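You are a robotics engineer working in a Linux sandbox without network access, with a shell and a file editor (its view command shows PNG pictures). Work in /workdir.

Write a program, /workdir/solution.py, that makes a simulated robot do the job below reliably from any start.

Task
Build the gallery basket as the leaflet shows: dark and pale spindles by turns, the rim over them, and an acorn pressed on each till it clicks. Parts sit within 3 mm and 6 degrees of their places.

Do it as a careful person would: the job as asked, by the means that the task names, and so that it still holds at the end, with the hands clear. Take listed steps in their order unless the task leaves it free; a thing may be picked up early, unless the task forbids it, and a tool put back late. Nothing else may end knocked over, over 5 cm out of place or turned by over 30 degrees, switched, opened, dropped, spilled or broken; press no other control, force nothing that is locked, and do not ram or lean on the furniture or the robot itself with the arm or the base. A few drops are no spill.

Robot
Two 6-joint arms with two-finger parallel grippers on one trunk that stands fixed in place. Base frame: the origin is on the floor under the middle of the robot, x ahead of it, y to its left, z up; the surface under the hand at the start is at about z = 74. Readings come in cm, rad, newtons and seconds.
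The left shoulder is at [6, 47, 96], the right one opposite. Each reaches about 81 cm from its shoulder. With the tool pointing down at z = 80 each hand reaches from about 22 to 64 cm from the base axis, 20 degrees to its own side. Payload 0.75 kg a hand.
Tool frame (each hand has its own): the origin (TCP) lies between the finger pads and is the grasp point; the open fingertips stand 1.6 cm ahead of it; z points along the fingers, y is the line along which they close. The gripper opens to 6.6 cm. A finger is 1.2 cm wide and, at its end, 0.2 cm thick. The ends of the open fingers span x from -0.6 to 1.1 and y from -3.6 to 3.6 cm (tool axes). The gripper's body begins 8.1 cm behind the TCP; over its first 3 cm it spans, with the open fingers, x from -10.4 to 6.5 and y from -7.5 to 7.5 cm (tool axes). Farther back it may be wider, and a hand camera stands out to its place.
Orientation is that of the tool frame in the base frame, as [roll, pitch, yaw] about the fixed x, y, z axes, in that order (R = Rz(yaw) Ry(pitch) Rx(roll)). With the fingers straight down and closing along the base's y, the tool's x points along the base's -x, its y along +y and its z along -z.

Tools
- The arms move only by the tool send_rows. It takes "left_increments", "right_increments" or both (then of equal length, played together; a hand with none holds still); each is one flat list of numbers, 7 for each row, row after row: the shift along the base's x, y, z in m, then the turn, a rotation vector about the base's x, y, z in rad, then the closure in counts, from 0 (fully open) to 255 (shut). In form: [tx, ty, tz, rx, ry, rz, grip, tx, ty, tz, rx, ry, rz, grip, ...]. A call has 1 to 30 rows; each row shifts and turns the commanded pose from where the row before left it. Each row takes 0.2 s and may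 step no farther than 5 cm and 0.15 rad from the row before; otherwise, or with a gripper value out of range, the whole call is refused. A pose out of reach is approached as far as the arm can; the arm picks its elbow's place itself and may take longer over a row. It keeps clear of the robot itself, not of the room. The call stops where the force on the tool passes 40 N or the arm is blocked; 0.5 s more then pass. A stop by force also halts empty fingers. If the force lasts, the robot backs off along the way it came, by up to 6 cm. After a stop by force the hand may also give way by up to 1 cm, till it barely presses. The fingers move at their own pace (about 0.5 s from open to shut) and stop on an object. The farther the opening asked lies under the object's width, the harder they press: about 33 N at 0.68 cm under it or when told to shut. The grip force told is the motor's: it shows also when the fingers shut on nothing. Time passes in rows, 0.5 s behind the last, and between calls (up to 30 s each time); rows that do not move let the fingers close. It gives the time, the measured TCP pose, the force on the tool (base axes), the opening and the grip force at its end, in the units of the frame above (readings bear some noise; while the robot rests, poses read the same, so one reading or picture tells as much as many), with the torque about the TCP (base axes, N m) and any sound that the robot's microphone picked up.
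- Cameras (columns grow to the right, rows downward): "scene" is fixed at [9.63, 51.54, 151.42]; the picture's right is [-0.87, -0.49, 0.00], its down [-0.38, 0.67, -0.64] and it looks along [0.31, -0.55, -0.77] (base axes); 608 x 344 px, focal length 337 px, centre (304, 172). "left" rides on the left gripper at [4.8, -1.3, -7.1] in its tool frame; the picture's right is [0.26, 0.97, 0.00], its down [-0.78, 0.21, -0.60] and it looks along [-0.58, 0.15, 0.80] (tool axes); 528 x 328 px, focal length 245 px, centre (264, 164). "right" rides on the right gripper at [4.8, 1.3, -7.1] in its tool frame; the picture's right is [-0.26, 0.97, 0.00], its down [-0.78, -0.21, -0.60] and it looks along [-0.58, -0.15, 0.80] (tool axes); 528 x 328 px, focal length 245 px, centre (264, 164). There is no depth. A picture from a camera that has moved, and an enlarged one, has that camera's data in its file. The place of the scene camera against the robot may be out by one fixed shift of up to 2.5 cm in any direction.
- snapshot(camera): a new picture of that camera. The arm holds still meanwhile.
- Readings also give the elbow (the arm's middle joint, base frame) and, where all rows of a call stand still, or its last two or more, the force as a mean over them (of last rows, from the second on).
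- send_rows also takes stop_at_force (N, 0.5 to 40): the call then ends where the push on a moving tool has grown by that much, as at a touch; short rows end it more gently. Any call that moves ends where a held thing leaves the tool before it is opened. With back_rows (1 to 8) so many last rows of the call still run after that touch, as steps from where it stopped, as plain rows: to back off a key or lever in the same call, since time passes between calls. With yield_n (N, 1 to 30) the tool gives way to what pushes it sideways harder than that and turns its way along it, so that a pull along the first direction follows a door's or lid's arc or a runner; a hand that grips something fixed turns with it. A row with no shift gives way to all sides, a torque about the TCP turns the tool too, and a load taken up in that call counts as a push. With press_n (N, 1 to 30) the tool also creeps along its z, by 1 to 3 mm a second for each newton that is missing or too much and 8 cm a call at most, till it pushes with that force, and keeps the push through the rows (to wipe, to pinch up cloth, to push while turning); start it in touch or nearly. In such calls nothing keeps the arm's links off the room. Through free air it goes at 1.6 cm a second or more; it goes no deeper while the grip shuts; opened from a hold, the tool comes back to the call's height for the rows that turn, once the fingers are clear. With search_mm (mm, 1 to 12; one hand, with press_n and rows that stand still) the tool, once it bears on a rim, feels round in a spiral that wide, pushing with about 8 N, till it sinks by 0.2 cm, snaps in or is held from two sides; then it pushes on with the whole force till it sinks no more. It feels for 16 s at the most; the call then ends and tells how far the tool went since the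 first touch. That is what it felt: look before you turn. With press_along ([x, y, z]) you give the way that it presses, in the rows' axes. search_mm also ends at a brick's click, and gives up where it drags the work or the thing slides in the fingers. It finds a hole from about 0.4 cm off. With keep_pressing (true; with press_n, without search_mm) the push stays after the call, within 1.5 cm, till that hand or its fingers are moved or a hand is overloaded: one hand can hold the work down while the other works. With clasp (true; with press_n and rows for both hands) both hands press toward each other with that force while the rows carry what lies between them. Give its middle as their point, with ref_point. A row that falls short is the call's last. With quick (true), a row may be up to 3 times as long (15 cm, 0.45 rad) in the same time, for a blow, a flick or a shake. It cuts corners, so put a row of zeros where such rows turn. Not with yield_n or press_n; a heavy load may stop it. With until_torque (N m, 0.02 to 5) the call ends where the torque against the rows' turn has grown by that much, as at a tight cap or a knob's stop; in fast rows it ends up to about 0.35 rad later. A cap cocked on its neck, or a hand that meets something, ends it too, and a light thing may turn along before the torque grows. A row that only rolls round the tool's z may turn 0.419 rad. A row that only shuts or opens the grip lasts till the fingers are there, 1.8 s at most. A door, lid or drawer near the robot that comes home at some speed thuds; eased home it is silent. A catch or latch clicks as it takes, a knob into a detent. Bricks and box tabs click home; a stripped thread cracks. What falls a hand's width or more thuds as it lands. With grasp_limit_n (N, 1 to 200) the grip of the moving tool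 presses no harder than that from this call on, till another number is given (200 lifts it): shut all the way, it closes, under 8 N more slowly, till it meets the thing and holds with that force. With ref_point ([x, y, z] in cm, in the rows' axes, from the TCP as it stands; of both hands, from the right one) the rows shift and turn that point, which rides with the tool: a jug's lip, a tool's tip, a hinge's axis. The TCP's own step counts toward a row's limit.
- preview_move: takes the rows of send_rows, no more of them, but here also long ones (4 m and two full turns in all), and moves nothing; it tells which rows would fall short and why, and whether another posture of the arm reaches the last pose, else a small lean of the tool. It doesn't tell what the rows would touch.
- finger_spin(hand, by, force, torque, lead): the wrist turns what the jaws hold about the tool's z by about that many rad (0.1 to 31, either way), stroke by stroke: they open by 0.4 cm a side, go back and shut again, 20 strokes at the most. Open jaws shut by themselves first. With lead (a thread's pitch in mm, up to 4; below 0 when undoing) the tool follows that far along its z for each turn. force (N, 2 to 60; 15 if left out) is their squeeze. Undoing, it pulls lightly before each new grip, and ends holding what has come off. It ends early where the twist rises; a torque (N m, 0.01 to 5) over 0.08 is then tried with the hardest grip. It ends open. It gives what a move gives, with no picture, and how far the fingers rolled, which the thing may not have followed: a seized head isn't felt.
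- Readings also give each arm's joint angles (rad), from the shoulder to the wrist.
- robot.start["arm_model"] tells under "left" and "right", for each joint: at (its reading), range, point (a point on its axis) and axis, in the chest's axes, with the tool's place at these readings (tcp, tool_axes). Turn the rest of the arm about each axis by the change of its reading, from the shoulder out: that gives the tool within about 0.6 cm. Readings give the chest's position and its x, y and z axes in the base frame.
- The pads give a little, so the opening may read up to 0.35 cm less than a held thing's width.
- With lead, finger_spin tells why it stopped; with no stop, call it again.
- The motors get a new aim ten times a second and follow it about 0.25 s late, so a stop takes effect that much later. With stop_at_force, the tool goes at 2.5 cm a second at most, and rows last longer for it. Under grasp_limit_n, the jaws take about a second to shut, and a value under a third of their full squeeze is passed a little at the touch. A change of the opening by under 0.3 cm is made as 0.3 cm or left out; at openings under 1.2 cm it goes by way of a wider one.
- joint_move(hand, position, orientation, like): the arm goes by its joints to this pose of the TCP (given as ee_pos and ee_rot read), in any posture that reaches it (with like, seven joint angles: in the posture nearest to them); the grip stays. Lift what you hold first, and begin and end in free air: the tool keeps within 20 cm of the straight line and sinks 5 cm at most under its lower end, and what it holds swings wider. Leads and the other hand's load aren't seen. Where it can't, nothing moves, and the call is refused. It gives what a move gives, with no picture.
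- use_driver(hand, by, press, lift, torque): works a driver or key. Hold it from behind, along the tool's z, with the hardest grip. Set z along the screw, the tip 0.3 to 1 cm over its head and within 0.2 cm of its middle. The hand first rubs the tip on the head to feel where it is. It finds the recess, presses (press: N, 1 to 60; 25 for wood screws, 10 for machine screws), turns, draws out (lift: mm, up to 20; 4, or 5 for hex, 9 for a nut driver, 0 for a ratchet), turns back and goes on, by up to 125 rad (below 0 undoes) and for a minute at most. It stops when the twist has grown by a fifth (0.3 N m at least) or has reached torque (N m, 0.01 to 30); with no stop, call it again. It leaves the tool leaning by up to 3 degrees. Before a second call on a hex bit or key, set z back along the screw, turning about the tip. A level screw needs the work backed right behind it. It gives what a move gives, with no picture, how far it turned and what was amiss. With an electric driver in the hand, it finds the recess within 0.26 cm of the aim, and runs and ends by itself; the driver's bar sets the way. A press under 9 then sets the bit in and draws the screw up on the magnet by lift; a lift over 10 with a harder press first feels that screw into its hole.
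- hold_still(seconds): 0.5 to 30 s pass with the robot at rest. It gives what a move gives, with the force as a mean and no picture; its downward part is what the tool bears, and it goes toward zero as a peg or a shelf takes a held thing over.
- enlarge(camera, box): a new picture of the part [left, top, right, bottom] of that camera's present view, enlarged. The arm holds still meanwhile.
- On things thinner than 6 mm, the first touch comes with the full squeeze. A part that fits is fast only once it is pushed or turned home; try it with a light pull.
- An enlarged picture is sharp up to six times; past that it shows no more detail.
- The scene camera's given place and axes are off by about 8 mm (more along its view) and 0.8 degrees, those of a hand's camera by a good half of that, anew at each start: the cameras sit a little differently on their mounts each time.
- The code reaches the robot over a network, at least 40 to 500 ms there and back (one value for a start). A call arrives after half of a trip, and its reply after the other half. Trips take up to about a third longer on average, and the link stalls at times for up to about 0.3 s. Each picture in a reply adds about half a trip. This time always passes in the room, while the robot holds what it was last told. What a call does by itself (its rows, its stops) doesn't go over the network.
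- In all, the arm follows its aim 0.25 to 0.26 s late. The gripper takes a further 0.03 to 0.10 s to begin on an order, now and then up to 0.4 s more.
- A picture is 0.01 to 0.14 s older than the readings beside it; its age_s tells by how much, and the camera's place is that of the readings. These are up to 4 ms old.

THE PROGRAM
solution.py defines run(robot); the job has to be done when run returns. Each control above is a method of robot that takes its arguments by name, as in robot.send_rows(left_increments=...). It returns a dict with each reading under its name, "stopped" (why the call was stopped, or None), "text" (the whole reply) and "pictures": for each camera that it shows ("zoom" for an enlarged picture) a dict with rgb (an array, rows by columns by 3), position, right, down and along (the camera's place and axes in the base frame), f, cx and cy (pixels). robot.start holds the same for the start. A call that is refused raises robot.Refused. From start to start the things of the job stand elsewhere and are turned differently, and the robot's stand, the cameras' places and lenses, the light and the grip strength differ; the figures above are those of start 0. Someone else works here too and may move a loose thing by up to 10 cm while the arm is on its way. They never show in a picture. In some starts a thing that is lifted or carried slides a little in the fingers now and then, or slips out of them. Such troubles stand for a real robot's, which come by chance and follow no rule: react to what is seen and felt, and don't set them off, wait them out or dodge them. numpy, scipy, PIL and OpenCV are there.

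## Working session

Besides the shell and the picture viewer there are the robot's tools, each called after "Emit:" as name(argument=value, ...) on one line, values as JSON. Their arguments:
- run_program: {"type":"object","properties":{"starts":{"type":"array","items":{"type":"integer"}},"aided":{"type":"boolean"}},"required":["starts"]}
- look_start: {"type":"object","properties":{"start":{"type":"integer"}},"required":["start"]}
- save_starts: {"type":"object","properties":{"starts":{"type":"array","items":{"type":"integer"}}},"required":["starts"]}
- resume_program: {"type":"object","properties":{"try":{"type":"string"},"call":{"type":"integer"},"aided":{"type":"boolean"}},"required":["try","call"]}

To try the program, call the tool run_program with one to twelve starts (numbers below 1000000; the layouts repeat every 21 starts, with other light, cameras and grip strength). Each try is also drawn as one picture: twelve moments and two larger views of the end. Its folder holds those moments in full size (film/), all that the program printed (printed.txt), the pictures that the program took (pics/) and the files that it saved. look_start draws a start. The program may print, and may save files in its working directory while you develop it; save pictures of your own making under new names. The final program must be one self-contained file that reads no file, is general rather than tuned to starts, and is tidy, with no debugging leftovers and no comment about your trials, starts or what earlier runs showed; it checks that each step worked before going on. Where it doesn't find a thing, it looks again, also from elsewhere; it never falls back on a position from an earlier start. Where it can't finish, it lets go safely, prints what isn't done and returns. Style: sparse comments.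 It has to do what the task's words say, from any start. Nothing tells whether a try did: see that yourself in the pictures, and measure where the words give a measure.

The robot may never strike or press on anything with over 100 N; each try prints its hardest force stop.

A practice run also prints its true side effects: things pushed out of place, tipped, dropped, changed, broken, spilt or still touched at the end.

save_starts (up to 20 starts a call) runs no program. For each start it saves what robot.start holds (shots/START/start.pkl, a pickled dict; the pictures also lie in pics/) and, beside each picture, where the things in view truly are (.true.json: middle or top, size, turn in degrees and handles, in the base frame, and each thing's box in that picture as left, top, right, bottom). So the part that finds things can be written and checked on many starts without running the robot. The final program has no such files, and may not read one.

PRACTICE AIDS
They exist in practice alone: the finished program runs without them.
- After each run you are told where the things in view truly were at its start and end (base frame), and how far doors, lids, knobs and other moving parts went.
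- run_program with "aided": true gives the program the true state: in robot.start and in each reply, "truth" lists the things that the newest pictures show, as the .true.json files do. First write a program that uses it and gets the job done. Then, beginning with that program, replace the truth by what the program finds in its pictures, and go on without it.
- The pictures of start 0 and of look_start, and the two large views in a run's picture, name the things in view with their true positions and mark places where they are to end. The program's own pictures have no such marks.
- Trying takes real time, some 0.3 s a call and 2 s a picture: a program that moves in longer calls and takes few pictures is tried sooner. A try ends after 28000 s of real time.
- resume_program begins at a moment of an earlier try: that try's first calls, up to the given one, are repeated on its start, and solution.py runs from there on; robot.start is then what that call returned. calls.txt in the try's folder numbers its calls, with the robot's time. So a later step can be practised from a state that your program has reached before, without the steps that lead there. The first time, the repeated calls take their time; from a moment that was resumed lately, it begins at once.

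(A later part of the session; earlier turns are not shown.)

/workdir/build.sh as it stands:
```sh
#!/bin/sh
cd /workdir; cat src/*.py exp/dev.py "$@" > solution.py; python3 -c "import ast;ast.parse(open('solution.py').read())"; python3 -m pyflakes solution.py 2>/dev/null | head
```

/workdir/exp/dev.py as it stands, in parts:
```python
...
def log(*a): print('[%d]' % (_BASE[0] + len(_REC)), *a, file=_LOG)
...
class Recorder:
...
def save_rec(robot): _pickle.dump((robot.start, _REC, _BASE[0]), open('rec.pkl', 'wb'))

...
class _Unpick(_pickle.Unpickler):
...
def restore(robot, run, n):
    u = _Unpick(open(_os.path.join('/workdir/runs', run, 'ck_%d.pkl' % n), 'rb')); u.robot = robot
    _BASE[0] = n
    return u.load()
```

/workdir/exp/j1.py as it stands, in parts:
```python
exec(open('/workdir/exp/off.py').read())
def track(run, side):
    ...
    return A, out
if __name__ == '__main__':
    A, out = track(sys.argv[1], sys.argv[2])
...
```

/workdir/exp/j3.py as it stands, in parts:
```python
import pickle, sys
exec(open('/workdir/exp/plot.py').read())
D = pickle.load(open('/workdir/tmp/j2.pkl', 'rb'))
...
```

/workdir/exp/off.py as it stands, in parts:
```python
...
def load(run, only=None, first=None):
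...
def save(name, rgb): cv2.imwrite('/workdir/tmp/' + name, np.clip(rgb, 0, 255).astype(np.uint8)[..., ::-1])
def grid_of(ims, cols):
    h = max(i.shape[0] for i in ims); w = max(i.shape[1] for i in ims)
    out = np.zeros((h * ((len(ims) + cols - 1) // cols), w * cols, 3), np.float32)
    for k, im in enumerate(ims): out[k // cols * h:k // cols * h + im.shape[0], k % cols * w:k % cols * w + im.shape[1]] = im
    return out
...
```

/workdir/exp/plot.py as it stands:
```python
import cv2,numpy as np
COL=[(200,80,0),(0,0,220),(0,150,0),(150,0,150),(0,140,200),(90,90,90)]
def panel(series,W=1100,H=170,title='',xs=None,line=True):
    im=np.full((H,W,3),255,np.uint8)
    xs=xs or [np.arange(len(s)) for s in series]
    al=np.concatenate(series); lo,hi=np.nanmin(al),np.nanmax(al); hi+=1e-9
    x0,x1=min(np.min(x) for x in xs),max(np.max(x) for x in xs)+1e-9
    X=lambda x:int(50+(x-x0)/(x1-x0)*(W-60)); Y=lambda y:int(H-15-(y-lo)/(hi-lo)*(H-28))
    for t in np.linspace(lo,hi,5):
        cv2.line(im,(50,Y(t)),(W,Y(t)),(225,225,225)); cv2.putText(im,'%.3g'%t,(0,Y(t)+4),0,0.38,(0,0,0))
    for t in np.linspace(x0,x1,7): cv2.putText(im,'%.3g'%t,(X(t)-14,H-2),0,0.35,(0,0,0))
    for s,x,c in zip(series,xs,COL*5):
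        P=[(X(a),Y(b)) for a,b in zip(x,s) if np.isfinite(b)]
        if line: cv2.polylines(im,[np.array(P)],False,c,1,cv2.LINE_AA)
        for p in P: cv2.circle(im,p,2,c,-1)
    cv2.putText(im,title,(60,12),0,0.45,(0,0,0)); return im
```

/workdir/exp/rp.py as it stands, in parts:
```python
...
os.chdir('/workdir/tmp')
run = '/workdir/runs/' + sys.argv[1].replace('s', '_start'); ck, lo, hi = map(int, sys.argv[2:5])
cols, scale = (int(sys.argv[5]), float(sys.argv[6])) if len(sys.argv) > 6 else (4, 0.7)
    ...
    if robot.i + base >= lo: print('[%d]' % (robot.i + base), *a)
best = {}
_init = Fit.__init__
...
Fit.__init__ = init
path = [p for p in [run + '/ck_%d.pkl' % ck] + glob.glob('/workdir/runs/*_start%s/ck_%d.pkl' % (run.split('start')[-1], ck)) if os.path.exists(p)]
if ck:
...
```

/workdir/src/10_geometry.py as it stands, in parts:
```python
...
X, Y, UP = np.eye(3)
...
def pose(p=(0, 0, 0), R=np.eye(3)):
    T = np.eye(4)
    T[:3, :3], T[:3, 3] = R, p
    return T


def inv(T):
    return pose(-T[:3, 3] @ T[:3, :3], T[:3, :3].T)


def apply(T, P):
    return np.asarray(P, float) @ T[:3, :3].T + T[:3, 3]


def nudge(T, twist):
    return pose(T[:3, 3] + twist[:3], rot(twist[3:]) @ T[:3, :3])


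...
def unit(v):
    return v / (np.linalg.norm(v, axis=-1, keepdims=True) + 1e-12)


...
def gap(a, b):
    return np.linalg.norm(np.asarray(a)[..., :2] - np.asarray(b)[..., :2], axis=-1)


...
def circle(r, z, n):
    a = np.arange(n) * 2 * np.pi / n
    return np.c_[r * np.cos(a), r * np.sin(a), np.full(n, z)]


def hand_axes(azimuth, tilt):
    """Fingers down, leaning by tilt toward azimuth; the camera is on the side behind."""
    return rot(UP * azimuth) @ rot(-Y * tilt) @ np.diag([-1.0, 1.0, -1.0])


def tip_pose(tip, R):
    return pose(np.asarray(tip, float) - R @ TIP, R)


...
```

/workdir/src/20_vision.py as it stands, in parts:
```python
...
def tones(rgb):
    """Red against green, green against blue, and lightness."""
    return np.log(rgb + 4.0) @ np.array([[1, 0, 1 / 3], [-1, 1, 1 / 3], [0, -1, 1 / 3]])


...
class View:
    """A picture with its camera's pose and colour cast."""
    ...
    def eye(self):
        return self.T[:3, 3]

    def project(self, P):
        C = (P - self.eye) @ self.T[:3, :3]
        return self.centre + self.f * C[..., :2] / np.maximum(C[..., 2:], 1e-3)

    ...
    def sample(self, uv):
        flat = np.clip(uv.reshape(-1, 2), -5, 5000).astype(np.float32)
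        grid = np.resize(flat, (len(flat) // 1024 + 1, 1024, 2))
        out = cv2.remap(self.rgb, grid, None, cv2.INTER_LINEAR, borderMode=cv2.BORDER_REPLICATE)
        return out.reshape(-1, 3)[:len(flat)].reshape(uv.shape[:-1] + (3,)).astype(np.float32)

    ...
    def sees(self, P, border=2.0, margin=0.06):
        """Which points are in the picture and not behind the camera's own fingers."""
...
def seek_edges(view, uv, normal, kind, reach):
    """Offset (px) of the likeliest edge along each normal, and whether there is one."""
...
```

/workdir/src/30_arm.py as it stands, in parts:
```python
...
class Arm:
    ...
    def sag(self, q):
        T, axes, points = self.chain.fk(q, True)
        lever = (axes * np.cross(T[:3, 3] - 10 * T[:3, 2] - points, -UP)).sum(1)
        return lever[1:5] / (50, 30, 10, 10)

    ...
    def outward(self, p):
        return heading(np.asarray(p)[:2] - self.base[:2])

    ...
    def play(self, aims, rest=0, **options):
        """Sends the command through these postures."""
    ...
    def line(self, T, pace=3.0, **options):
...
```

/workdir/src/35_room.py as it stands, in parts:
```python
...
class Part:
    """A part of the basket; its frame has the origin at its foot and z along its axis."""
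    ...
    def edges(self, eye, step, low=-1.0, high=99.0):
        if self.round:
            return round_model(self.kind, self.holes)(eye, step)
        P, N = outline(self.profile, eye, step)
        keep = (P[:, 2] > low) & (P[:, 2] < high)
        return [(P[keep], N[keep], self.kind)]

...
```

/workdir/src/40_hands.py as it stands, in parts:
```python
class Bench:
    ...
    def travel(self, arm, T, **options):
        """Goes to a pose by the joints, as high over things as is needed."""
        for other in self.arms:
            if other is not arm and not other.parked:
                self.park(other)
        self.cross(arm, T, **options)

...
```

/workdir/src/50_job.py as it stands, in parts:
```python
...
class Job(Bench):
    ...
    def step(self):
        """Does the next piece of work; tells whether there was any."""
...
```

```bash
cd /workdir && cat runs/020_start10/log.txt | cut -c1-200
```

```text
[188] jm 340.10 [ -1  55 -19   4  10  -1] [  -1 -143  179    4    7   -3] [  0.4   0.7 -25.3] None
[189] d0.10 341.00 [-1 52 -6  4  6 -2] [  -1 -144  189    3    7   -3] [ -0.6  -0.4 -27.7] None
[190] d0.10 341.90 [ -1  53 -13   4   9  -2] [  -1 -143  183    3    9   -3] [ -0.3  -0.1 -26.5] None
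[191] d0.10 342.80 [-1 50 -1  4  3 -2] [  -1 -144  189    3    7   -3] [ -0.8  -0.6 -28.1] None
[192] d0.10 343.70 [-1 50 -5  4  4 -2] [  -1 -143  184    3    8   -3] [ -0.5  -0.4 -27.3] None
[193] d0.10 344.60 [-2 48  2  4  2 -3] [  -1 -145  195    3    4   -3] [ -0.8  -1.  -28. ] None
[194] d0.10 345.40 [-1 49 -1  4  2 -3] [  -1 -145  193    3    4   -3] [ -0.6  -0.7 -27.5] None
[195] d0.10 346.30 [-1 51 -7  4  6 -3] [  -1 -144  189    3    7   -3] [ -0.5  -0.6 -26.8] None
[196] d0.10 347.20 [-1 51 -6  4  5 -2] [  -1 -143  190    3    5   -3] [ -0.5  -0.5 -27.3] None
[197] d0.10 348.10 [ -1  52 -10   4   7  -3] [  -1 -144  184    3   10   -3] [ -0.4  -0.4 -26.3] None
[198] d0.10 349.00 [-1 53 -9  3  6 -2] [  -1 -143  187    3    7   -3] [ -0.5  -0.3 -27.5] None
[199] d0.10 349.90 [ 0 53 -8  2  7 -2] [  -1 -143  186    3   10   -3] [ -0.8  -0.6 -27.7] None
[200] d0.10 350.80 [-1 53 -7  2  6 -2] [  -1 -142  187    3    8   -3] [ -0.6  -0.9 -27.8] None
[201] d0.10 351.70 [-1 54 -8  2  7 -2] [  -1 -143  191    3    5   -3] [ -0.7  -0.7 -28. ] None
[202] d0.10 352.60 [-1 51 -4  2  3 -2] [  -1 -144  188    3    6   -4] [ -0.7  -0.8 -27.6] None
[203] d0.10 353.40 [-1 51 -6  2  5 -2] [  -1 -143  186    3    8   -4] [ -0.7  -0.9 -27.1] None
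[204] d0.10 354.40 [-1 53 -6  2  5 -2] [  -1 -143  191    3    5   -4] [ -0.8  -0.9 -28.4] None
[205] d0.40 355.20 [ 0 50 -1  2  3 -2] [  -1 -145  194    3    4   -4] [ -1.4  -1.1 -28.2] None
[206] d0.40 356.10 [-1 45 10  2 -4 -2] [  -1 -149  203    3   -1   -4] [ -1.9  -1.9 -28.8] None
[207] d0.40 357.00 [-1 50 -3  2  5 -2] [  -1 -147  197    3    3   -4] [ -1.5  -1.7 -27.4] None
[208] d0.40 357.90 [-1 49 -3  2  5 -4] [  -1 -148  193    3    5   -4] [ -1.5  -1.6 -26.6] None
[209] d0.40 358.80 [ 0 49  0  2  3 -4] [  -1 -145  194    3    3   -5] [ -2.1  -1.8 -27.8] None
[210] d0.40 359.70 [-1 49  2  2  1 -4] [  -1 -147  199    3    1   -5] [ -2.   -2.1 -28.6] None
[211] d0.40 360.60 [ 0 47  2  2  1 -4] [  -1 -147  194    3    4   -5] [ -2.2  -2.1 -27.2] None
[212] d0.40 361.50 [-1 48 -1  2  2 -4] [  -1 -148  194    3    3   -5] [ -1.9  -2.1 -26.9] None
[213] d0.40 362.40 [ 0 47  2  2  1 -4] [  -1 -148  196    3    4   -5] [ -2.5  -2.4 -27. ] None
[214] d0.40 363.20 [-1 47  0  2  2 -4] [  -1 -149  197    3    2   -5] [ -2.3  -2.5 -26.6] None
[215] d0.40 364.50 [ 0 42  2  2  1 -4] [  -1 -152  194    3    4   -6] [ -2.5  -2.3 -24.6] None
[216] d0.40 365.80 [ 0 43 -6  2  6 -4] [  -1 -154  191    3    8   -6] [ -2.   -2.  -22.4] None
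[217] d0.40 367.10 [ 0 40  4  2 -1 -6] [  -1 -155  198    3    2   -6] [ -2.7  -2.6 -23.7] None
[218] d0.40 368.40 [ 0 39  0  2  2 -6] [  -1 -157  195    3    3   -6] [ -2.5  -2.4 -22. ] None
[219] d0.40 369.70 [ 0 37 -2  1  3 -6] [  -1 -159  194    3    2   -6] [ -2.3  -2.1 -20.3] None
[220] d0.40 371.00 [ 0 34  1  1  3 -6] [  -1 -162  197    3    3   -6] [ -2.8  -2.5 -19.5] None
[221] d0.40 372.30 [-1 31 -1  3  2 -7] [  -1 -164  194    3    4   -7] [ -2.2  -2.1 -17.4] None
[222] d0.40 373.60 [-1 29  3  3  1 -7] [  -1 -167  197    3    1   -7] [ -2.5  -2.6 -17.1] None
[223] d0.40 374.90 [ 0 25  3  3  0 -6] [  -1 -170  196    3    1   -7] [ -2.3  -2.  -15.2] None
[224] d0.40 376.10 [ 0 22  4  3  0 -6] [  -1 -173  198    3    2   -7] [ -2.4  -2.  -13.8] None
[225] jm.1 377.00 [-1 23  2  3  1 -7] [  -1 -174  198    3    3   -7] [ -2.2  -2.  -13.4] None
[226] jm.1 377.90 [-1 22  0  3  4 -7] [  -1 -175  198    3    3   -7] [ -2.1  -2.  -12.6] None
[227] jm.1 378.80 [-1 22 -1  3  4 -7] [  -1 -176  196    3    3   -7] [ -1.9  -1.7 -11.8] None
[228] jm.1 379.70 [ 0 19  1  3  2 -6] [  -1 -177  196    3    4   -7] [ -1.9  -1.7 -10.9] None
[229] jm.1 380.60 [ 0 18 -1  3  3 -7] [  -1 -177  194    3    4   -7] [ -1.8  -1.5 -10.1] None
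[230] jm.1 381.50 [-1 18  2  3  0 -8] [  -1 -178  198    4    2   -7] [ -1.8  -1.8 -10.9] None
[231] jm.1 382.40 [-1 17  2  3  2 -8] [  -1 -179  196    4    2   -7] [ -1.9  -1.9 -10.1] None
[232] jm.1 383.20 [-1 16  1  2  2 -8] [  -1 -180  196    4    3   -7] [-1.7 -1.6 -9.3] None
[233] jm.1 384.10 [ 0 15  0  2  4 -7] [  -1 -181  194    4    6   -7] [-1.8 -1.6 -8.4] None
[234] jm.1 385.00 [ 0 15 -4  2  7 -8] [  -1 -182  192    4    7   -7] [-1.6 -1.4 -7.6] None
[235] jm.4 385.90 [ 0 11  3  2  2 -6] [  -1 -184  197    4    3   -8] [-1.7 -1.4 -6.8] None
[236] jm.4 386.80 [ 0  9 -2  2  3 -6] [  -1 -188  194    4    2   -7] [-0.9 -0.7 -4.4] None
[237] jm.4 387.70 [ 0  6  1  2  3 -4] [  -1 -190  197    4    4   -7] [-1.4 -0.8 -3.6] None
[238] jm.4 388.60 [ 0  9 -1  2  2 -6] [  -1 -187  193    4    5   -7] [-1.  -0.7 -4.8] None
[239] jm.4 389.50 [-1  6  3  2  0 -6] [  -1 -189  196    4    3   -7] [-1.1 -1.1 -4.1] None
[240] jm.4 390.40 [ 0 10 -4  2  6 -6] [  -1 -187  193    2    5   -7] [-1.  -0.9 -4.6] None
[241] jm.4 391.30 [-1 11 -9  2  8 -6] [  -1 -187  189    2    8   -7] [-0.3 -0.5 -3.4] None
[242] jm.4 392.20 [ 0  9 -5  2  6 -4] [  -1 -187  189    2    6   -7] [-0.8 -0.6 -3.8] None
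```

```bash
cd /workdir && python3 - <<'EOF'
import pickle, numpy as np
np.set_printoptions(precision=3, suppress=True, linewidth=200)
s, rec, base = pickle.load(open('runs/020_start10/rec.pkl','rb'))
print(s['right_ee_pos'], s['right_joint angles'])
for i,(n,k,r) in enumerate(rec):
    if i<5 or i%4==0:
        print(base+i+1, n, k.get('position') and np.array(k['position']), r['right_ee_pos'], r['right_joint angles'], r['right_wrist_force'], r['time'])
print(np.array(rec[0][1]['right_increments']).reshape(-1,7))
print(rec[1][2]['text'][:300])
EOF
```

```text
[38.2, -0.46, 91.14] [0.944, 0.829, 0.0, 0.77, 0.059, 1.52, 0.017]
187 send_rows None [44.96, -5.73, 99.8] [0.813, 0.941, 0.0, 0.258, 0.003, 1.888, 0.056] [-4.8, -4.3, -1.2] 338.8
188 joint_move [45.267 -5.775 96.674] [45.31, -5.7, 94.14] [0.813, 0.883, 0.0, 0.565, -0.009, 1.679, 0.058] [15.8, 14.7, 2.5] 340.1
189 send_rows None [45.21, -5.81, 93.8] [0.813, 0.88, 0.0, 0.581, -0.01, 1.674, 0.058] [7.1, 7.1, 0.3] 341.0
190 send_rows None [45.24, -5.78, 93.82] [0.813, 0.88, 0.0, 0.581, -0.01, 1.672, 0.058] [12.5, 14.0, 2.3] 341.9
191 send_rows None [45.19, -5.83, 93.56] [0.813, 0.878, 0.0, 0.592, -0.01, 1.665, 0.058] [14.2, 16.7, 2.3] 342.8
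195 send_rows None [45.22, -5.83, 93.29] [0.813, 0.873, 0.0, 0.614, -0.01, 1.648, 0.058] [10.6, 10.4, 1.2] 346.3
199 send_rows None [45.19, -5.83, 92.8] [0.813, 0.871, 0.0, 0.632, -0.01, 1.634, 0.058] [14.4, 16.3, 2.7] 349.9
203 send_rows None [45.2, -5.86, 92.46] [0.813, 0.867, 0.0, 0.651, -0.01, 1.616, 0.058] [13.8, 14.7, 2.2] 353.4
207 send_rows None [45.12, -5.94, 91.13] [0.813, 0.857, 0.0, 0.717, -0.01, 1.562, 0.058] [13.8, 15.3, 1.9] 357.0
211 send_rows None [45.05, -5.98, 89.55] [0.813, 0.855, 0.0, 0.771, -0.01, 1.508, 0.058] [12.6, 14.4, 0.8] 360.6
215 send_rows None [45.02, -6.0, 88.21] [0.813, 0.853, 0.0, 0.819, -0.01, 1.457, 0.058] [12.1, 12.6, 0.7] 364.5
219 send_rows None [45.04, -5.98, 87.04] [0.813, 0.853, 0.0, 0.859, -0.01, 1.408, 0.058] [9.0, 10.0, 2.0] 369.7
223 send_rows None [45.04, -5.97, 85.95] [0.813, 0.853, 0.0, 0.895, -0.01, 1.363, 0.058] [7.1, 7.8, 1.4] 374.9
227 joint_move [45.267 -5.775 86.774] [45.08, -5.94, 85.59] [0.813, 0.853, 0.0, 0.908, -0.01, 1.346, 0.058] [5.2, 6.1, 2.5] 378.8
231 joint_move [45.267 -5.775 86.374] [45.08, -5.96, 85.36] [0.813, 0.853, 0.0, 0.915, -0.01, 1.335, 0.058] [0.1, 0.5, 1.7] 382.4
235 joint_move [45.267 -5.775 85.674] [45.1, -5.91, 84.99] [0.813, 0.855, 0.0, 0.927, -0.01, 1.318, 0.058] [3.7, 3.9, 2.7] 385.9
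239 joint_move [45.267 -5.775 84.074] [45.16, -5.88, 83.66] [0.813, 0.866, 0.0, 0.949, -0.01, 1.278, 0.059] [2.3, 2.1, 3.3] 389.5
[[ 0.01  -0.002  0.011  0.005 -0.011 -0.016  0.   ]
 [ 0.022 -0.009  0.027  0.012 -0.026 -0.041  0.   ]
 [ 0.022 -0.016  0.032  0.013 -0.031 -0.052  0.   ]
 [ 0.014 -0.018  0.022  0.003 -0.019 -0.047  0.   ]
 [ 0.002 -0.011 -0.007 -0.038  0.029 -0.02   0.   ]
 [ 0.     0.     0.     0.     0.     0.     0.   ]
 [ 0.     0.     0.     0.     0.     0.     0.   ]
 [ 0.     0.     0.     0.     0.     0.     0.   ]]
time: 340.1
left_ee_pos: [33.66, 48.03, 110.16]
left_ee_rot: [3.056, 0.012, 3.068]
left_wrist_force: [2.1, -0.2, 0.3]
left_torque: [-0.02, -0.05, -0.01]
left_grip_width: 6.61
left_grasp_force: 0.0
left_joint angles: [0.023, -0.278, 0.0, 1.728, -0.086, 1.674, -0.059]
left_elbow: [3.49, 47.09, 126.5]
```

```bash
cd /workdir && cat > exp/n1.py <<'EOF'


def run(robot):
    robot = Recorder(robot)
    job = restore(robot, '018_start10', 186)
    try:
        arm = job.right
        for p, tilt in (([44, -6, 83], 0.25), ([30, -30, 80], 0.0)):
            job.parts = []
            job.travel(arm, tip_pose(p, hand_axes(arm.outward(p), tilt)), rest=3)
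            log('posture', arm.q, arm.sag(arm.q))
            j0 = np.array(arm.reply['right_joint angles'])[[0, 1, 3, 4, 5, 6]] - arm.aim
            for sgn in [-1] * 9 + [1] * 9 + [-1] * 9:
                before = np.array(arm.reply['right_joint angles'])[[0, 1, 3, 4, 5, 6]]
                arm.play([arm.aim + sgn * np.array([2, 8, 5, 3, 3, 3]) / 1000])
                ja = np.array(arm.reply['right_joint angles'])[[0, 1, 3, 4, 5, 6]]
                log(sgn, 'dq', np.round(1000 * (ja - before)).astype(int), 'e', np.round(1000 * (ja - arm.aim - j0)).astype(int))
    finally:
        save_rec(robot)
EOF
./build.sh exp/n1.py
```

```text
(no output)
```

Emit:
resume_program(try="018_start10", call=186)

```text
start 10: the program ran to its end; ended at 391 s after 56 calls; force stops 0; side effects: none; picture: runs/021_start10/film.png
truly, at the start (base frame, cm): basket dish middle [53.6, 6.0, 74.9], turned -90.0 degrees; walnut spindle middle [50.8, -9.5, 79.6], turned 99.0 degrees; maple spindle middle [62.6, 39.2, 79.6], turned 85.0 degrees; walnut spindle middle [51.6, -14.5, 79.6], turned 99.0 degrees; maple spindle middle [62.2, 34.2, 79.6], turned 85.0 degrees; walnut spindle middle [52.4, -19.4, 79.6], turned 99.0 degrees; maple spindle middle [61.8, 29.3, 79.6], turned 85.0 degrees; walnut spindle middle [53.2, -24.3, 79.6], turned 99.0 degrees; maple spindle middle [61.4, 24.3, 79.6], turned 85.0 degrees; basket rim middle [43.9, 36.3, 74.6], turned 168.0 degrees; acorn finial middle [66.6, 12.4, 74.9], turned 158.0 degrees; acorn finial middle [47.7, -32.9, 74.9], turned -33.0 degrees; acorn finial middle [67.0, -32.7, 74.9], turned 32.0 degrees; acorn finial middle [38.5, 10.4, 74.9], turned 156.0 degrees; acorn finial middle [40.6, -11.6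, 74.9], turned 145.0 degrees; acorn finial middle [44.5, -18.8, 74.9], turned 133.0 degrees
truly, at the end (base frame, cm): basket dish middle [41.9, 1.5, 74.9], turned -92.0 degrees; walnut spindle middle [50.8, -9.5, 79.6], turned 99.0 degrees; maple spindle middle [62.6, 39.2, 79.6], turned 85.0 degrees; walnut spindle middle [51.6, -14.5, 79.6], turned 99.0 degrees; maple spindle middle [62.2, 34.2, 79.6], turned 85.0 degrees; walnut spindle middle [52.4, -19.4, 79.6], turned 99.0 degrees; maple spindle middle [61.8, 29.3, 79.6], turned 85.0 degrees; walnut spindle middle [53.2, -24.3, 79.6], turned 99.0 degrees; maple spindle middle [61.4, 24.3, 79.6], turned 85.0 degrees; basket rim middle [43.9, 36.3, 74.6], turned 168.0 degrees; acorn finial middle [66.6, 12.4, 74.9], turned 158.0 degrees; acorn finial middle [47.7, -32.9, 74.9], turned -33.0 degrees; acorn finial middle [67.0, -32.7, 74.9], turned 32.0 degrees; acorn finial middle [40.2, 22.5, 75.2], turned -105.0 degrees; acorn finial middle [40.5, -27.8, 75.2], turned 100.0 degrees; acorn finial middle [44.5, -18.8, 74.9], turned 133.0 degrees
```

```bash
cd /workdir && cat runs/021_start10/log.txt | cut -c1-200
```

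```text
[187] posture [0.84 0.86 1.1  0.01 0.9  0.04] [ 1.07  1.02 -0.01  0.28]
[188] -1 dq [ 0 -3  0 -3 -2  0] e [2 5 5 0 1 3]
[189] -1 dq [-3 -5 -5 -2  0 -2] e [1 8 5 1 4 4]
[190] -1 dq [ -2  -7 -10   0   0  -3] e [1 9 0 4 7 4]
[191] -1 dq [-2 -7 -2 -8 -4  0] e [ 1 10  3 -1  6  7]
[192] -1 dq [ -3 -12  -4   0  -8  -4] e [0 6 4 2 1 6]
[193] -1 dq [-2 -2 -8 -2  1 -2] e [ 0 12  1  3  5  7]
[194] -1 dq [  0  -5 -11  -9   2  -1] e [ 2 15 -5 -3 10  9]
[195] -1 dq [ -4 -13  -3   2  -5  -4] e [ 0 10 -3  2  8  8]
[196] -1 dq [ 0 -5 -9 -7  0  0] e [ 2 13 -7 -2 11 11]
[197] 1 dq [ 0 -2  0  2 -4 -2] e [  0   3 -12  -3   4   6]
[198] 1 dq [ 0 -1  2  5  2  0] e [ -2  -6 -15  -1   3   3]
[199] 1 dq [0 0 7 3 0 0] e [ -4 -14 -13  -1   0   0]
[200] 1 dq [2 1 8 0 4 0] e [ -4 -21 -10  -4   1  -3]
[201] 1 dq [0 0 6 9 0 2] e [ -6 -29  -9   2  -2  -4]
[202] 1 dq [4 2 8 2 3 9] e [ -4 -35  -6   1  -2   2]
[203] 1 dq [ 0 12  4  3  5  0] e [ -6 -31  -7   1   0  -1]
[204] 1 dq [ 5  6  5 -2  0  7] e [ -3 -33  -7  -4  -3   3]
[205] 1 dq [0 8 5 4 6 0] e [ -5 -33  -7  -3   0   0]
[206] -1 dq [ 2  0  0 -2 -6  2] e [ -1 -25  -2  -2  -3   5]
[207] -1 dq [ 0  0  0 -2  0  0] e [  1 -17   3  -1   0   8]
[208] -1 dq [-2  0 -5 -5  2  0] e [ 1 -9  3 -3  5 11]
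[209] -1 dq [ 0  0 -9 -3 -2 -2] e [ 3 -1 -1 -3  6 12]
[210] -1 dq [-4  0 -1  2 -1 -5] e [ 1  7  3  2  8 10]
[211] -1 dq [ -1  -3  -7  -2  -4 -13] e [ 2 12  1  3  7  0]
[212] -1 dq [ -4 -12   0  -4  -7  -1] e [0 8 6 2 3 2]
[213] -1 dq [ 0 -7 -9 -5 -3 -2] e [2 9 2 0 3 3]
[214] -1 dq [-3 -7 -4  0 -2 -5] e [ 1 10  3  3  4  1]
[215] posture [0.62 0.33 2.07 0.01 0.69 0.04] [ 0.61  0.69 -0.    0.05]
[216] -1 dq [ 0 -5  0 -2 -1  0] e [2 3 5 1 2 3]
[217] -1 dq [-2 -9  0 -5 -4  0] e [ 2  2 10 -1  1  6]
[218] -1 dq [-3 -8 -2  0 -5 -5] e [ 1  2 13  2 -1  4]
[219] -1 dq [-2 -9 -4 -3 -2  2] e [ 1  1 14  2  0  9]
[220] -1 dq [ -2  -5  -8  -2  -2 -11] e [ 1  4 11  3  1  1]
[221] -1 dq [-3 -7 -4 -2 -1 -1] e [ 0  5 12  4  3  3]
[222] -1 dq [-2 -7 -7 -2  0 -2] e [ 0  6 10  5  6  4]
[223] -1 dq [ 0 -9 -3 -8 -6  0] e [ 2  5 12  0  3  7]
[224] -1 dq [-3 -9 -5 -2 -1 -4] e [ 1  4 12  1  5  6]
[225] 1 dq [ 0  0 -2  5 -2 -1] e [-1 -4  5  3  0  2]
[226] 1 dq [ 0  0  0  0 -2  0] e [ -3 -12   0   0  -5  -1]
[227] 1 dq [ 3  0  3  0  2 10] e [ -2 -20  -2  -3  -6   6]
[228] 1 dq [ 0  2  5  5  5 -3] e [ -4 -26  -2  -1  -4   0]
[229] 1 dq [2 7 7 6 0 0] e [ -4 -27   0   2  -7  -3]
[230] 1 dq [ 2 11  4  1  4  5] e [ -4 -24  -1   0  -6  -1]
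[231] 1 dq [3 5 7 2 3 5] e [ -3 -27   1  -1  -6   1]
[232] 1 dq [0 5 5 3 4 0] e [ -5 -30   1  -1  -5  -2]
[233] 1 dq [ 5 10  7  0  3  7] e [ -2 -28   3  -4  -5   2]
[234] -1 dq [ 0  0  0 -3  4  4] e [  0 -20   8  -4   2   9]
[235] -1 dq [-1  0 -3 -2  0 -2] e [  1 -12  10  -3   5  10]
[236] -1 dq [ -2   0  -2   0  -7 -12] e [ 1 -4 13  0  1  1]
[237] -1 dq [ 0  0 -9 -5  0  1] e [ 3  4  9 -2  4  5]
[238] -1 dq [-4 -8 -5  0 -2 -3] e [1 4 9 1 5 5]
[239] -1 dq [-1 -7 -4 -2 -4 -2] e [ 2  5 10  2  4  6]
[240] -1 dq [ -4  -9  -3   0  -5 -12] e [ 0  4 12  5  2 -3]
[241] -1 dq [-2 -9 -5 -1 -2 -4] e [ 0  3 12  7  3 -4]
[242] -1 dq [-3 -7 -7 -2 -1 -3] e [-1  4 10  8  5 -4]
```

```bash
cd /workdir && grep -v "lower\|hover" runs/018_start4/log.txt | cut -c1-150 | sed -n 1,60p; python3 exp/show.py 3 0.9 "018s4:refit dark|in hand:100:400" "018s10:refit dark|in hand:340:390"
```

```text
[61] rack dark [0.85 0.84 0.91 0.82] [ 60.   -21.5   60.76  -6.52]
[61] rack pale [0.83 0.65 0.52 0.53] [63.5  22.5  56.99 36.01]
[61] begin dish [49.26  6.76 74.  ] rim [41.4 33.6 74. ] site [37.5 -1.  74. ] acorns [[73.2, -23.2], [65.2, 9.2], [46.0, -36.8], [42.4, -14.4], [32.8
[61] checkpoint 61 begun
[64]   examine [0.23 0.96 0.13 0.34 0.35 0.29 0.25 0.26 0.22 0.28 0.28 0.96 0.96]
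[64]   refit acorn [ 0.    0.   -0.03 -0.   -0.   -0.  ] share 0.97 n 129
[64] plan acorn [34.65 -1.16 74.95] [ 0.94 -0.35  0.01] cost 1.27 ('right', array([-0.6 ,  0.23, -0.77]), array([ 40., -26.,  74.]))
[67]   refit acorn [ 0.05 -0.03 -0.03  0.    0.   -0.  ] share 0.99 n 124
[71]   refit acorn [-0.    0.01 -0.03  0.    0.    0.  ] share 0.99 n 132
[75]   at grip [ 0.07  0.01 -0.07 -0.    0.   -0.  ]
[76]   gripped 1.66 [-0.01 -0.02 -0.14 -0.    0.   -0.  ]
[81]   in hand [-0.02  0.19 -0.08 -0.01  0.    0.01] shares [0.58 0.6  0.61 0.62 0.61 0.32 0.43 0.36 0.39] 65
[86] checkpoint 86 t=163
[89]   refit dish [-0.01 -0.   -0.03 -0.   -0.   -0.  ] share 0.93 n 344
[97] tow left floor 0.8871722021831403 [ 0.13 -0.15 -0.98] [ 0.1  -0.17 -0.98]
[98]   towing [43.76  3.05 74.98] [  9.5 -10.2  -0.7]
[99]   towing [41.27  1.31 75.  ] [10.2 -9.  -1.3]
[100]   towing [39.17 -0.11 75.02] [ 10.6 -10.5  -1.6]
[101]   towing [37.03 -1.22 75.  ] [ 9.4 -9.8 -0.3]
[102]   towing [34.94 -2.61 75.21] [-4.5 13.2  6.9]
[103]   towing [32.85 -3.99 74.93] [-2.6 13.1  7.1]
[135] towed [37.54 -0.49 74.  ] [37.5 -1.  74. ]
[135] checkpoint 135 t=270
[135] plan dark [ 60.  -21.5  74.9] [0. 0. 1.] cost 0.05 ('right', array([ 0.19,  0.07, -0.98]), array([31.8 ,  4.72, 74.7 ]))
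[138]   refit dark [ 0.15 -0.29  0.02  0.    0.01 -0.  ] share 0.78 n 161
[141]   refit dark [ 0.01 -0.02  0.01 -0.    0.    0.  ] share 0.65 n 140
[146]   at grip [-0.02 -0.01 -0.05  0.    0.    0.  ]
[147]   gripped 0.67 [ 0.03 -0.06 -0.11  0.   -0.    0.  ]
[152]   basket [-0.   -0.07 -0.01 -0.   -0.    0.  ] share 0.84 n 178 doubt 0.050
[153]   in hand [-0.21  0.19  0.07 -0.01 -0.03  0.  ] shares [0.69 0.33 0.69 0.33 0.45 0.24 0.34 0.26 0.49] 120
[161]   missed
[167]   missed
[170]   basket [-0.02  0.01  0.01 -0.   -0.    0.  ] share 0.85 n 179 doubt 0.047
[171]   in hand [-0.23  0.    0.02 -0.   -0.03 -0.  ] shares [0.67 0.67 0.67 0.28 0.68 0.17 0.38 0.17 0.35] 119
[178]   missed
[185]   missed
[188]   basket [ 0.01 -0.02 -0.01 -0.   -0.    0.  ] share 0.87 n 171 doubt 0.051
[189]   in hand [-0.75 -0.1   0.12  0.01 -0.1  -0.  ] shares [0.46 0.34 0.46 0.26 0.46 0.18 0.44 0.21 0.35] 73
[196]   entered 4
[198]   seated 0.6999604724112203
[200] checkpoint 200 t=349
[200] plan dark [ 60.25 -16.51  74.9 ] [0. 0. 1.] cost 0.11 ('right', array([ 0.26,  0.15, -0.96]), array([42.72,  5.18, 74.69]))
[205]   refit dark [ 0.05 -0.38  0.02 -0.    0.01  0.  ] share 0.67 n 139
[207]   refit dark [ 0.05  0.01  0.02  0.   -0.01  0.  ] share 0.83 n 187
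[211]   at grip [ 0.07 -0.    0.1   0.   -0.01  0.  ]
[212]   gripped 0.67 [ 0.07 -0.04  0.05  0.   -0.   -0.  ]
[217]   basket [-0.01  0.   -0.02 -0.    0.    0.  ] share 0.82 n 79 doubt 0.091
[219]   basket [-0.01  0.06 -0.02  0.   -0.   -0.  ] share 0.72 n 146 doubt 0.033
[221]   in hand [-0.    0.18  0.04 -0.   -0.01 -0.  ] shares [0.68 0.69 0.5  0.51 0.51 0.3  0.17 0.16 0.59] 138
[231]   entered 0
[233]   seated -0.1076816452979159
[235] checkpoint 235 t=395
[235] plan dark [ 60.51 -11.51  74.9 ] [0. 0. 1.] cost 0.17 ('right', array([ 0.34,  0.19, -0.92]), array([43.25, -5.72, 74.69]))
[240]   refit dark [-0.02 -0.45  0.02 -0.    0.01 -0.  ] share 0.83 n 153
[243]   refit dark [ 0.02 -0.03  0.05  0.   -0.   -0.  ] share 0.91 n 218
[251]   at grip [-0.07  0.1  -0.32  0.    0.    0.  ]
[252]   gripped 1.33 [-0.14  0.02 -0.52 -0.    0.01  0.  ]
[252] Traceback (most recent call last):
  File "solution.py", line 1399, in run
    while job.step():
```

View /workdir/tmp/a.png

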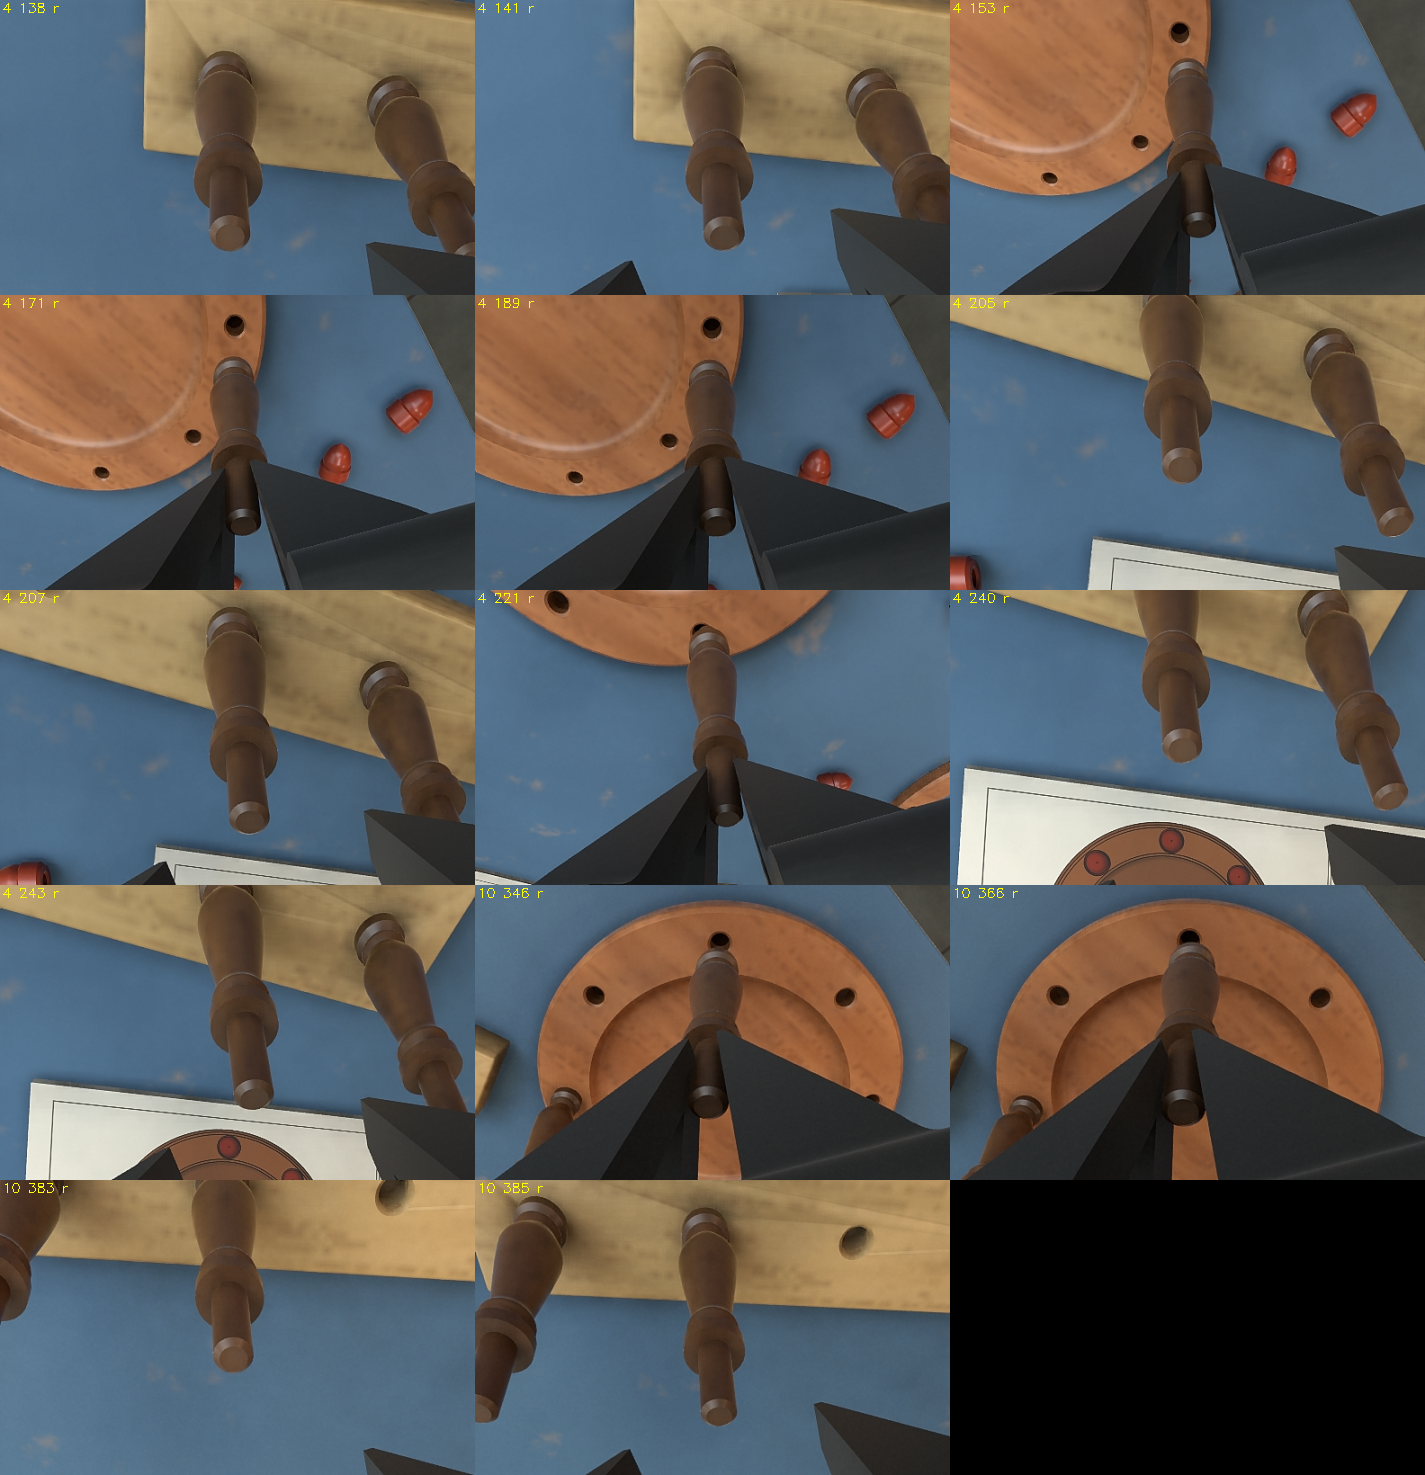

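```bash
cd /workdir && cat > exp/ds.py <<'EOF'
"""ds.py RUN CK: collects the part fits of a run into tmp/ds_RUN.pkl"""
src = open('/workdir/exp/rp.py').read().split("best = {}")[0].replace("ck, lo, hi = map(int, sys.argv[2:5])", "ck, lo, hi = int(sys.argv[2]), 10**6, 10**6")
exec(src)
items = {}
_fit = Part.fit
def fit(self, views, T, spread, reach, pivot=None, axes=np.eye(3), **span):
    r = _fit(self, views, T, spread, reach, pivot, axes, **span); c = robot.i + base; v = views[0]
    if c not in items or r.share > items[c]['share']:
        items[c] = dict(call=c, kind=self.kind, rgb=v.rgb, f=v.f, cx=v.centre[0] + .5, cy=v.centre[1] + .5, cam=v.T, tool=v.tool, opening=v.opening, cast=v.cast,
                        T=r.T, guess=items[c]['guess'] if c in items else T, spread=spread, reach=reach, pivot=pivot, axes=axes, span=span, share=r.share, run=sys.argv[1])
    return r
Part.fit = fit
path = [p for p in [run + '/ck_%d.pkl' % ck] + glob.glob('/workdir/runs/*_start%s/ck_%d.pkl' % (run.split('start')[-1], ck)) if os.path.exists(p)]
u = _Unpick(open(path[0], 'rb')); u.robot = robot; job = u.load()
try:
    while job.step(): pass
except End: pass
except Exception: print(traceback.format_exc()[-200:])
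pickle.dump(list(items.values()), open('/workdir/tmp/ds_%s.pkl' % sys.argv[1], 'wb')); print(len(items), robot.i)
EOF
for s in 4 7 10; do python3 exp/ds.py 018s$s 61; done
cat > exp/ev.py <<'EOF'
exec(open('/workdir/exp/off.py').read())
def dataset(pat='*'):
    out = []
    for f in sorted(glob.glob('/workdir/tmp/ds_%s.pkl' % pat)):
        for d in pickle.load(open(f, 'rb')):
            d['view'] = View(d, d['cam'], d['tool'], d['opening'], d['cast']); d['held'] = d['pivot'] is not None; out.append(d)
    return out
def refit(d, T=None):
    return Part(d['kind'], d['T']).fit([d['view']], d['T'] if T is None else T, d['spread'], d['reach'], d['pivot'], d['axes'], **d['span'])
def overlay(d, T, scale=1.0, crop=None):
    v = d['view']; im = cv2.resize(np.uint8(255 * (v.rgb / 255.) ** 0.7), None, fx=scale, fy=scale, interpolation=cv2.INTER_CUBIC)
    for P, N, kind in Part(d['kind'], T).edges(apply(inv(T), v.eye), 4.0 / v.scale(T[:3, 3]), **d['span']):
        P, N = apply(T, P), N @ T[:3, :3].T; seen = v.sees(P, border=4.0); P, N = P[seen], N[seen]
        if not len(P): continue
        off, found = seek_edges(v, v.project(P), unit((N @ v.T[:3, :3])[:, :2]), kind, 2.5)
        for (x, y), o, f in zip((v.project(P) + 0.5) * scale - 0.5, off, found):
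            cv2.circle(im, (int(round(x)), int(round(y))), 1, (255, 0, 255) if not f else (0, 255, 0) if abs(o) < 1.2 else (255, 255, 0), -1)
    if crop:
        c = (v.project(apply(T, UP * Part(d['kind'], T).length * 0.55)) * scale).astype(int)
        im = np.pad(im, ((500, 500), (500, 500), (0, 0)))[np.clip(c[1], 0, 600) + 500 - crop[1] // 2:, np.clip(c[0], 0, 800) + 500 - crop[0] // 2:][:crop[1], :crop[0]].copy()
    cv2.putText(im, '%s %d' % (d['run'][3:], d['call']), (2, 12), 0, 0.45, (255, 255, 0))
    return im
def report(data, n=4, seed=0):
    rng = np.random.default_rng(seed); rows = {}
    for d in data:
        f = refit(d); feet = []
        for k in range(n):
            piv = UP * 4 if d['pivot'] is None else d['pivot']
            tw = rng.normal(size=6) * np.minimum(d['spread'], [0.3, 0.3, 0.3, 0.04, 0.04, 0.04]) * 0.7; tw = np.r_[d['axes'] @ tw[:3], d['axes'] @ tw[3:]]
            g = refit(d, nudge(f.T @ pose(piv), tw) @ pose(-piv)); feet.append(gap(g.T[:3, 3], f.T[:3, 3]))
        d['new'] = f
        rows.setdefault((d['kind'], d['held']), []).append((f.share, np.median(feet), max(feet), getattr(f, 'swell', 0)))
    for k, v in rows.items():
        v = np.array(v); print(k, len(v), 'share mean %.2f min %.2f' % (v[:, 0].mean(), v[:, 0].min()), 'foot scatter med %.3f max %.2f' % (v[:, 1].mean(), v[:, 2].max()), 'swell %.2f sd %.2f' % (v[:, 3].mean(), v[:, 3].std()))
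if __name__ == '__main__':
    data = [d for d in dataset() if d['kind'] in sys.argv[1].split(',')]
    report(data)
    worst = sorted(data, key=lambda d: d['new'].share)[:int(sys.argv[2])]
    save('a.png', grid_of([overlay(d, d['new'].T, 1.3, (230, 330)) for d in worst], 6))
EOF
python3 exp/ev.py dark,pale,acorn 18
```

```text
.step(): pass
          ~~~~~~~~^^
  File "src", line 1346, in step
  File "src", line 1332, in set_spindle
  File "src", line 1047, in take
Trouble: the fingers did not close on the part as expected

15 252
        ~~~~~~~~^^
  File "src", line 1344, in step
  File "src", line 1242, in centre_dish
  File "src", line 1233, in move_acorn
  File "src", line 1032, in take
Trouble: a part is not where it was

14 143
~~~~~~^^
  File "src", line 1348, in step
  File "src", line 1334, in set_spindle
  File "src", line 1103, in enter
  File "src", line 1071, in feel
Trouble: the part in the fingers is not to be seen

46 673
('acorn', False) 23 share mean 0.95 min 0.00 foot scatter med 0.020 max 0.22 swell -0.30 sd 0.19
('acorn', True) 7 share mean 0.67 min 0.59 foot scatter med 0.060 max 0.32 swell 0.03 sd 0.11
('dark', False) 14 share mean 0.83 min 0.64 foot scatter med 0.012 max 0.03 swell 0.01 sd 0.16
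('dark', True) 16 share mean 0.82 min 0.46 foot scatter med 0.023 max 0.09 swell -0.09 sd 0.22
('pale', False) 6 share mean 0.78 min 0.67 foot scatter med 0.013 max 0.65 swell 0.74 sd 0.09
('pale', True) 7 share mean 0.77 min 0.00 foot scatter med 0.062 max 0.74 swell 0.24 sd 0.30
```

View /workdir/tmp/a.png

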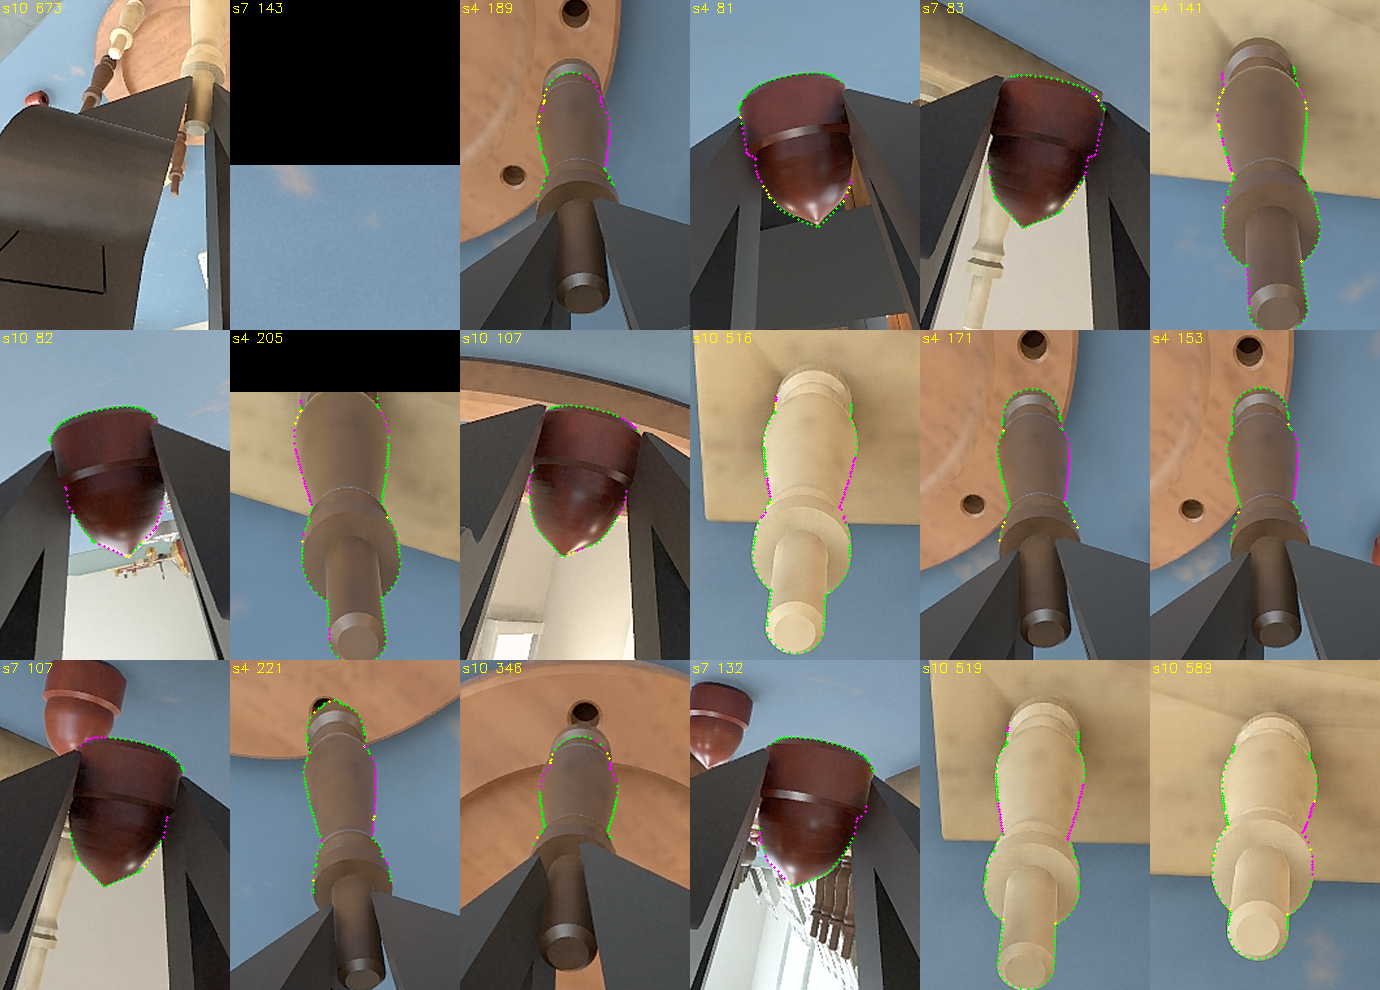

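```bash
cd /workdir && cat > exp/ev2.py <<'EOF'
exec(open('/workdir/exp/ev.py').read().split("if __name__")[0])
exec(open('/workdir/exp/plot.py').read())
ims = []
for kind in ('dark', 'pale', 'acorn'):
    ins, outs = [], []
    for d in dataset():
        if d['kind'] != kind or d['share'] < 0.55 or d['call'] == 346: continue
        v, T = d['view'], d['T']
        for P, N, _ in Part(kind, T).edges(apply(inv(T), v.eye), 4.0 / v.scale(T[:3, 3]), **d['span']):
            P, N = apply(T, P), N @ T[:3, :3].T; seen = v.sees(P, border=6.0); P, N = P[seen], N[seen]
            n = unit((N @ v.T[:3, :3])[:, :2]); uv = v.project(P)
            ins.append(tones(v.sample(uv - 2.5 * n)) - v.cast); outs.append(tones(v.sample(uv + 2.5 * n)) - v.cast)
    ins, outs = np.vstack(ins), np.vstack(outs)
    row = []
    for fx, fy, t in ((lambda t: t[:, 0] + t[:, 1], lambda t: t[:, 2], 'light vs a+b'), (lambda t: t[:, 0], lambda t: t[:, 1], 'b vs a')):
        im = np.full((380, 660, 3), 255, np.uint8)
        xr, yr = ((-0.8, 1.6), (2.5, 5.7)) if 'light' in t else ((-0.5, 1.2), (-0.4, 0.8))
        X = lambda x: ((x - xr[0]) / (xr[1] - xr[0]) * 660).astype(int); Yp = lambda y: (379 - (y - yr[0]) / (yr[1] - yr[0]) * 380).astype(int)
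        for g in np.arange(-0.8, 1.7, 0.2): x = X(np.array(g)); cv2.line(im, (int(x), 0), (int(x), 380), (220, 220, 220)); cv2.putText(im, '%.1f' % g, (int(x), 375), 0, 0.35, (0, 0, 0))
        for g in np.arange(-0.4, 5.8, 0.2): y = Yp(np.array(g)); cv2.line(im, (0, int(y)), (660, int(y)), (220, 220, 220)); cv2.putText(im, '%.1f' % g, (0, int(y)), 0, 0.35, (0, 0, 0))
        for pts, c in ((outs, (200, 80, 0)), (ins, (0, 0, 220))):
            for x, y in zip(X(fx(pts)), Yp(fy(pts))): cv2.circle(im, (int(x), int(y)), 1, c, -1)
        cv2.putText(im, kind + ' ' + t + ' (red inside)', (40, 14), 0, 0.5, (0, 0, 0)); row.append(im)
    ims.append(np.hstack(row))
cv2.imwrite('/workdir/tmp/a.png', np.vstack(ims))
EOF
python3 exp/ev2.py
```

```text
(no output)
```

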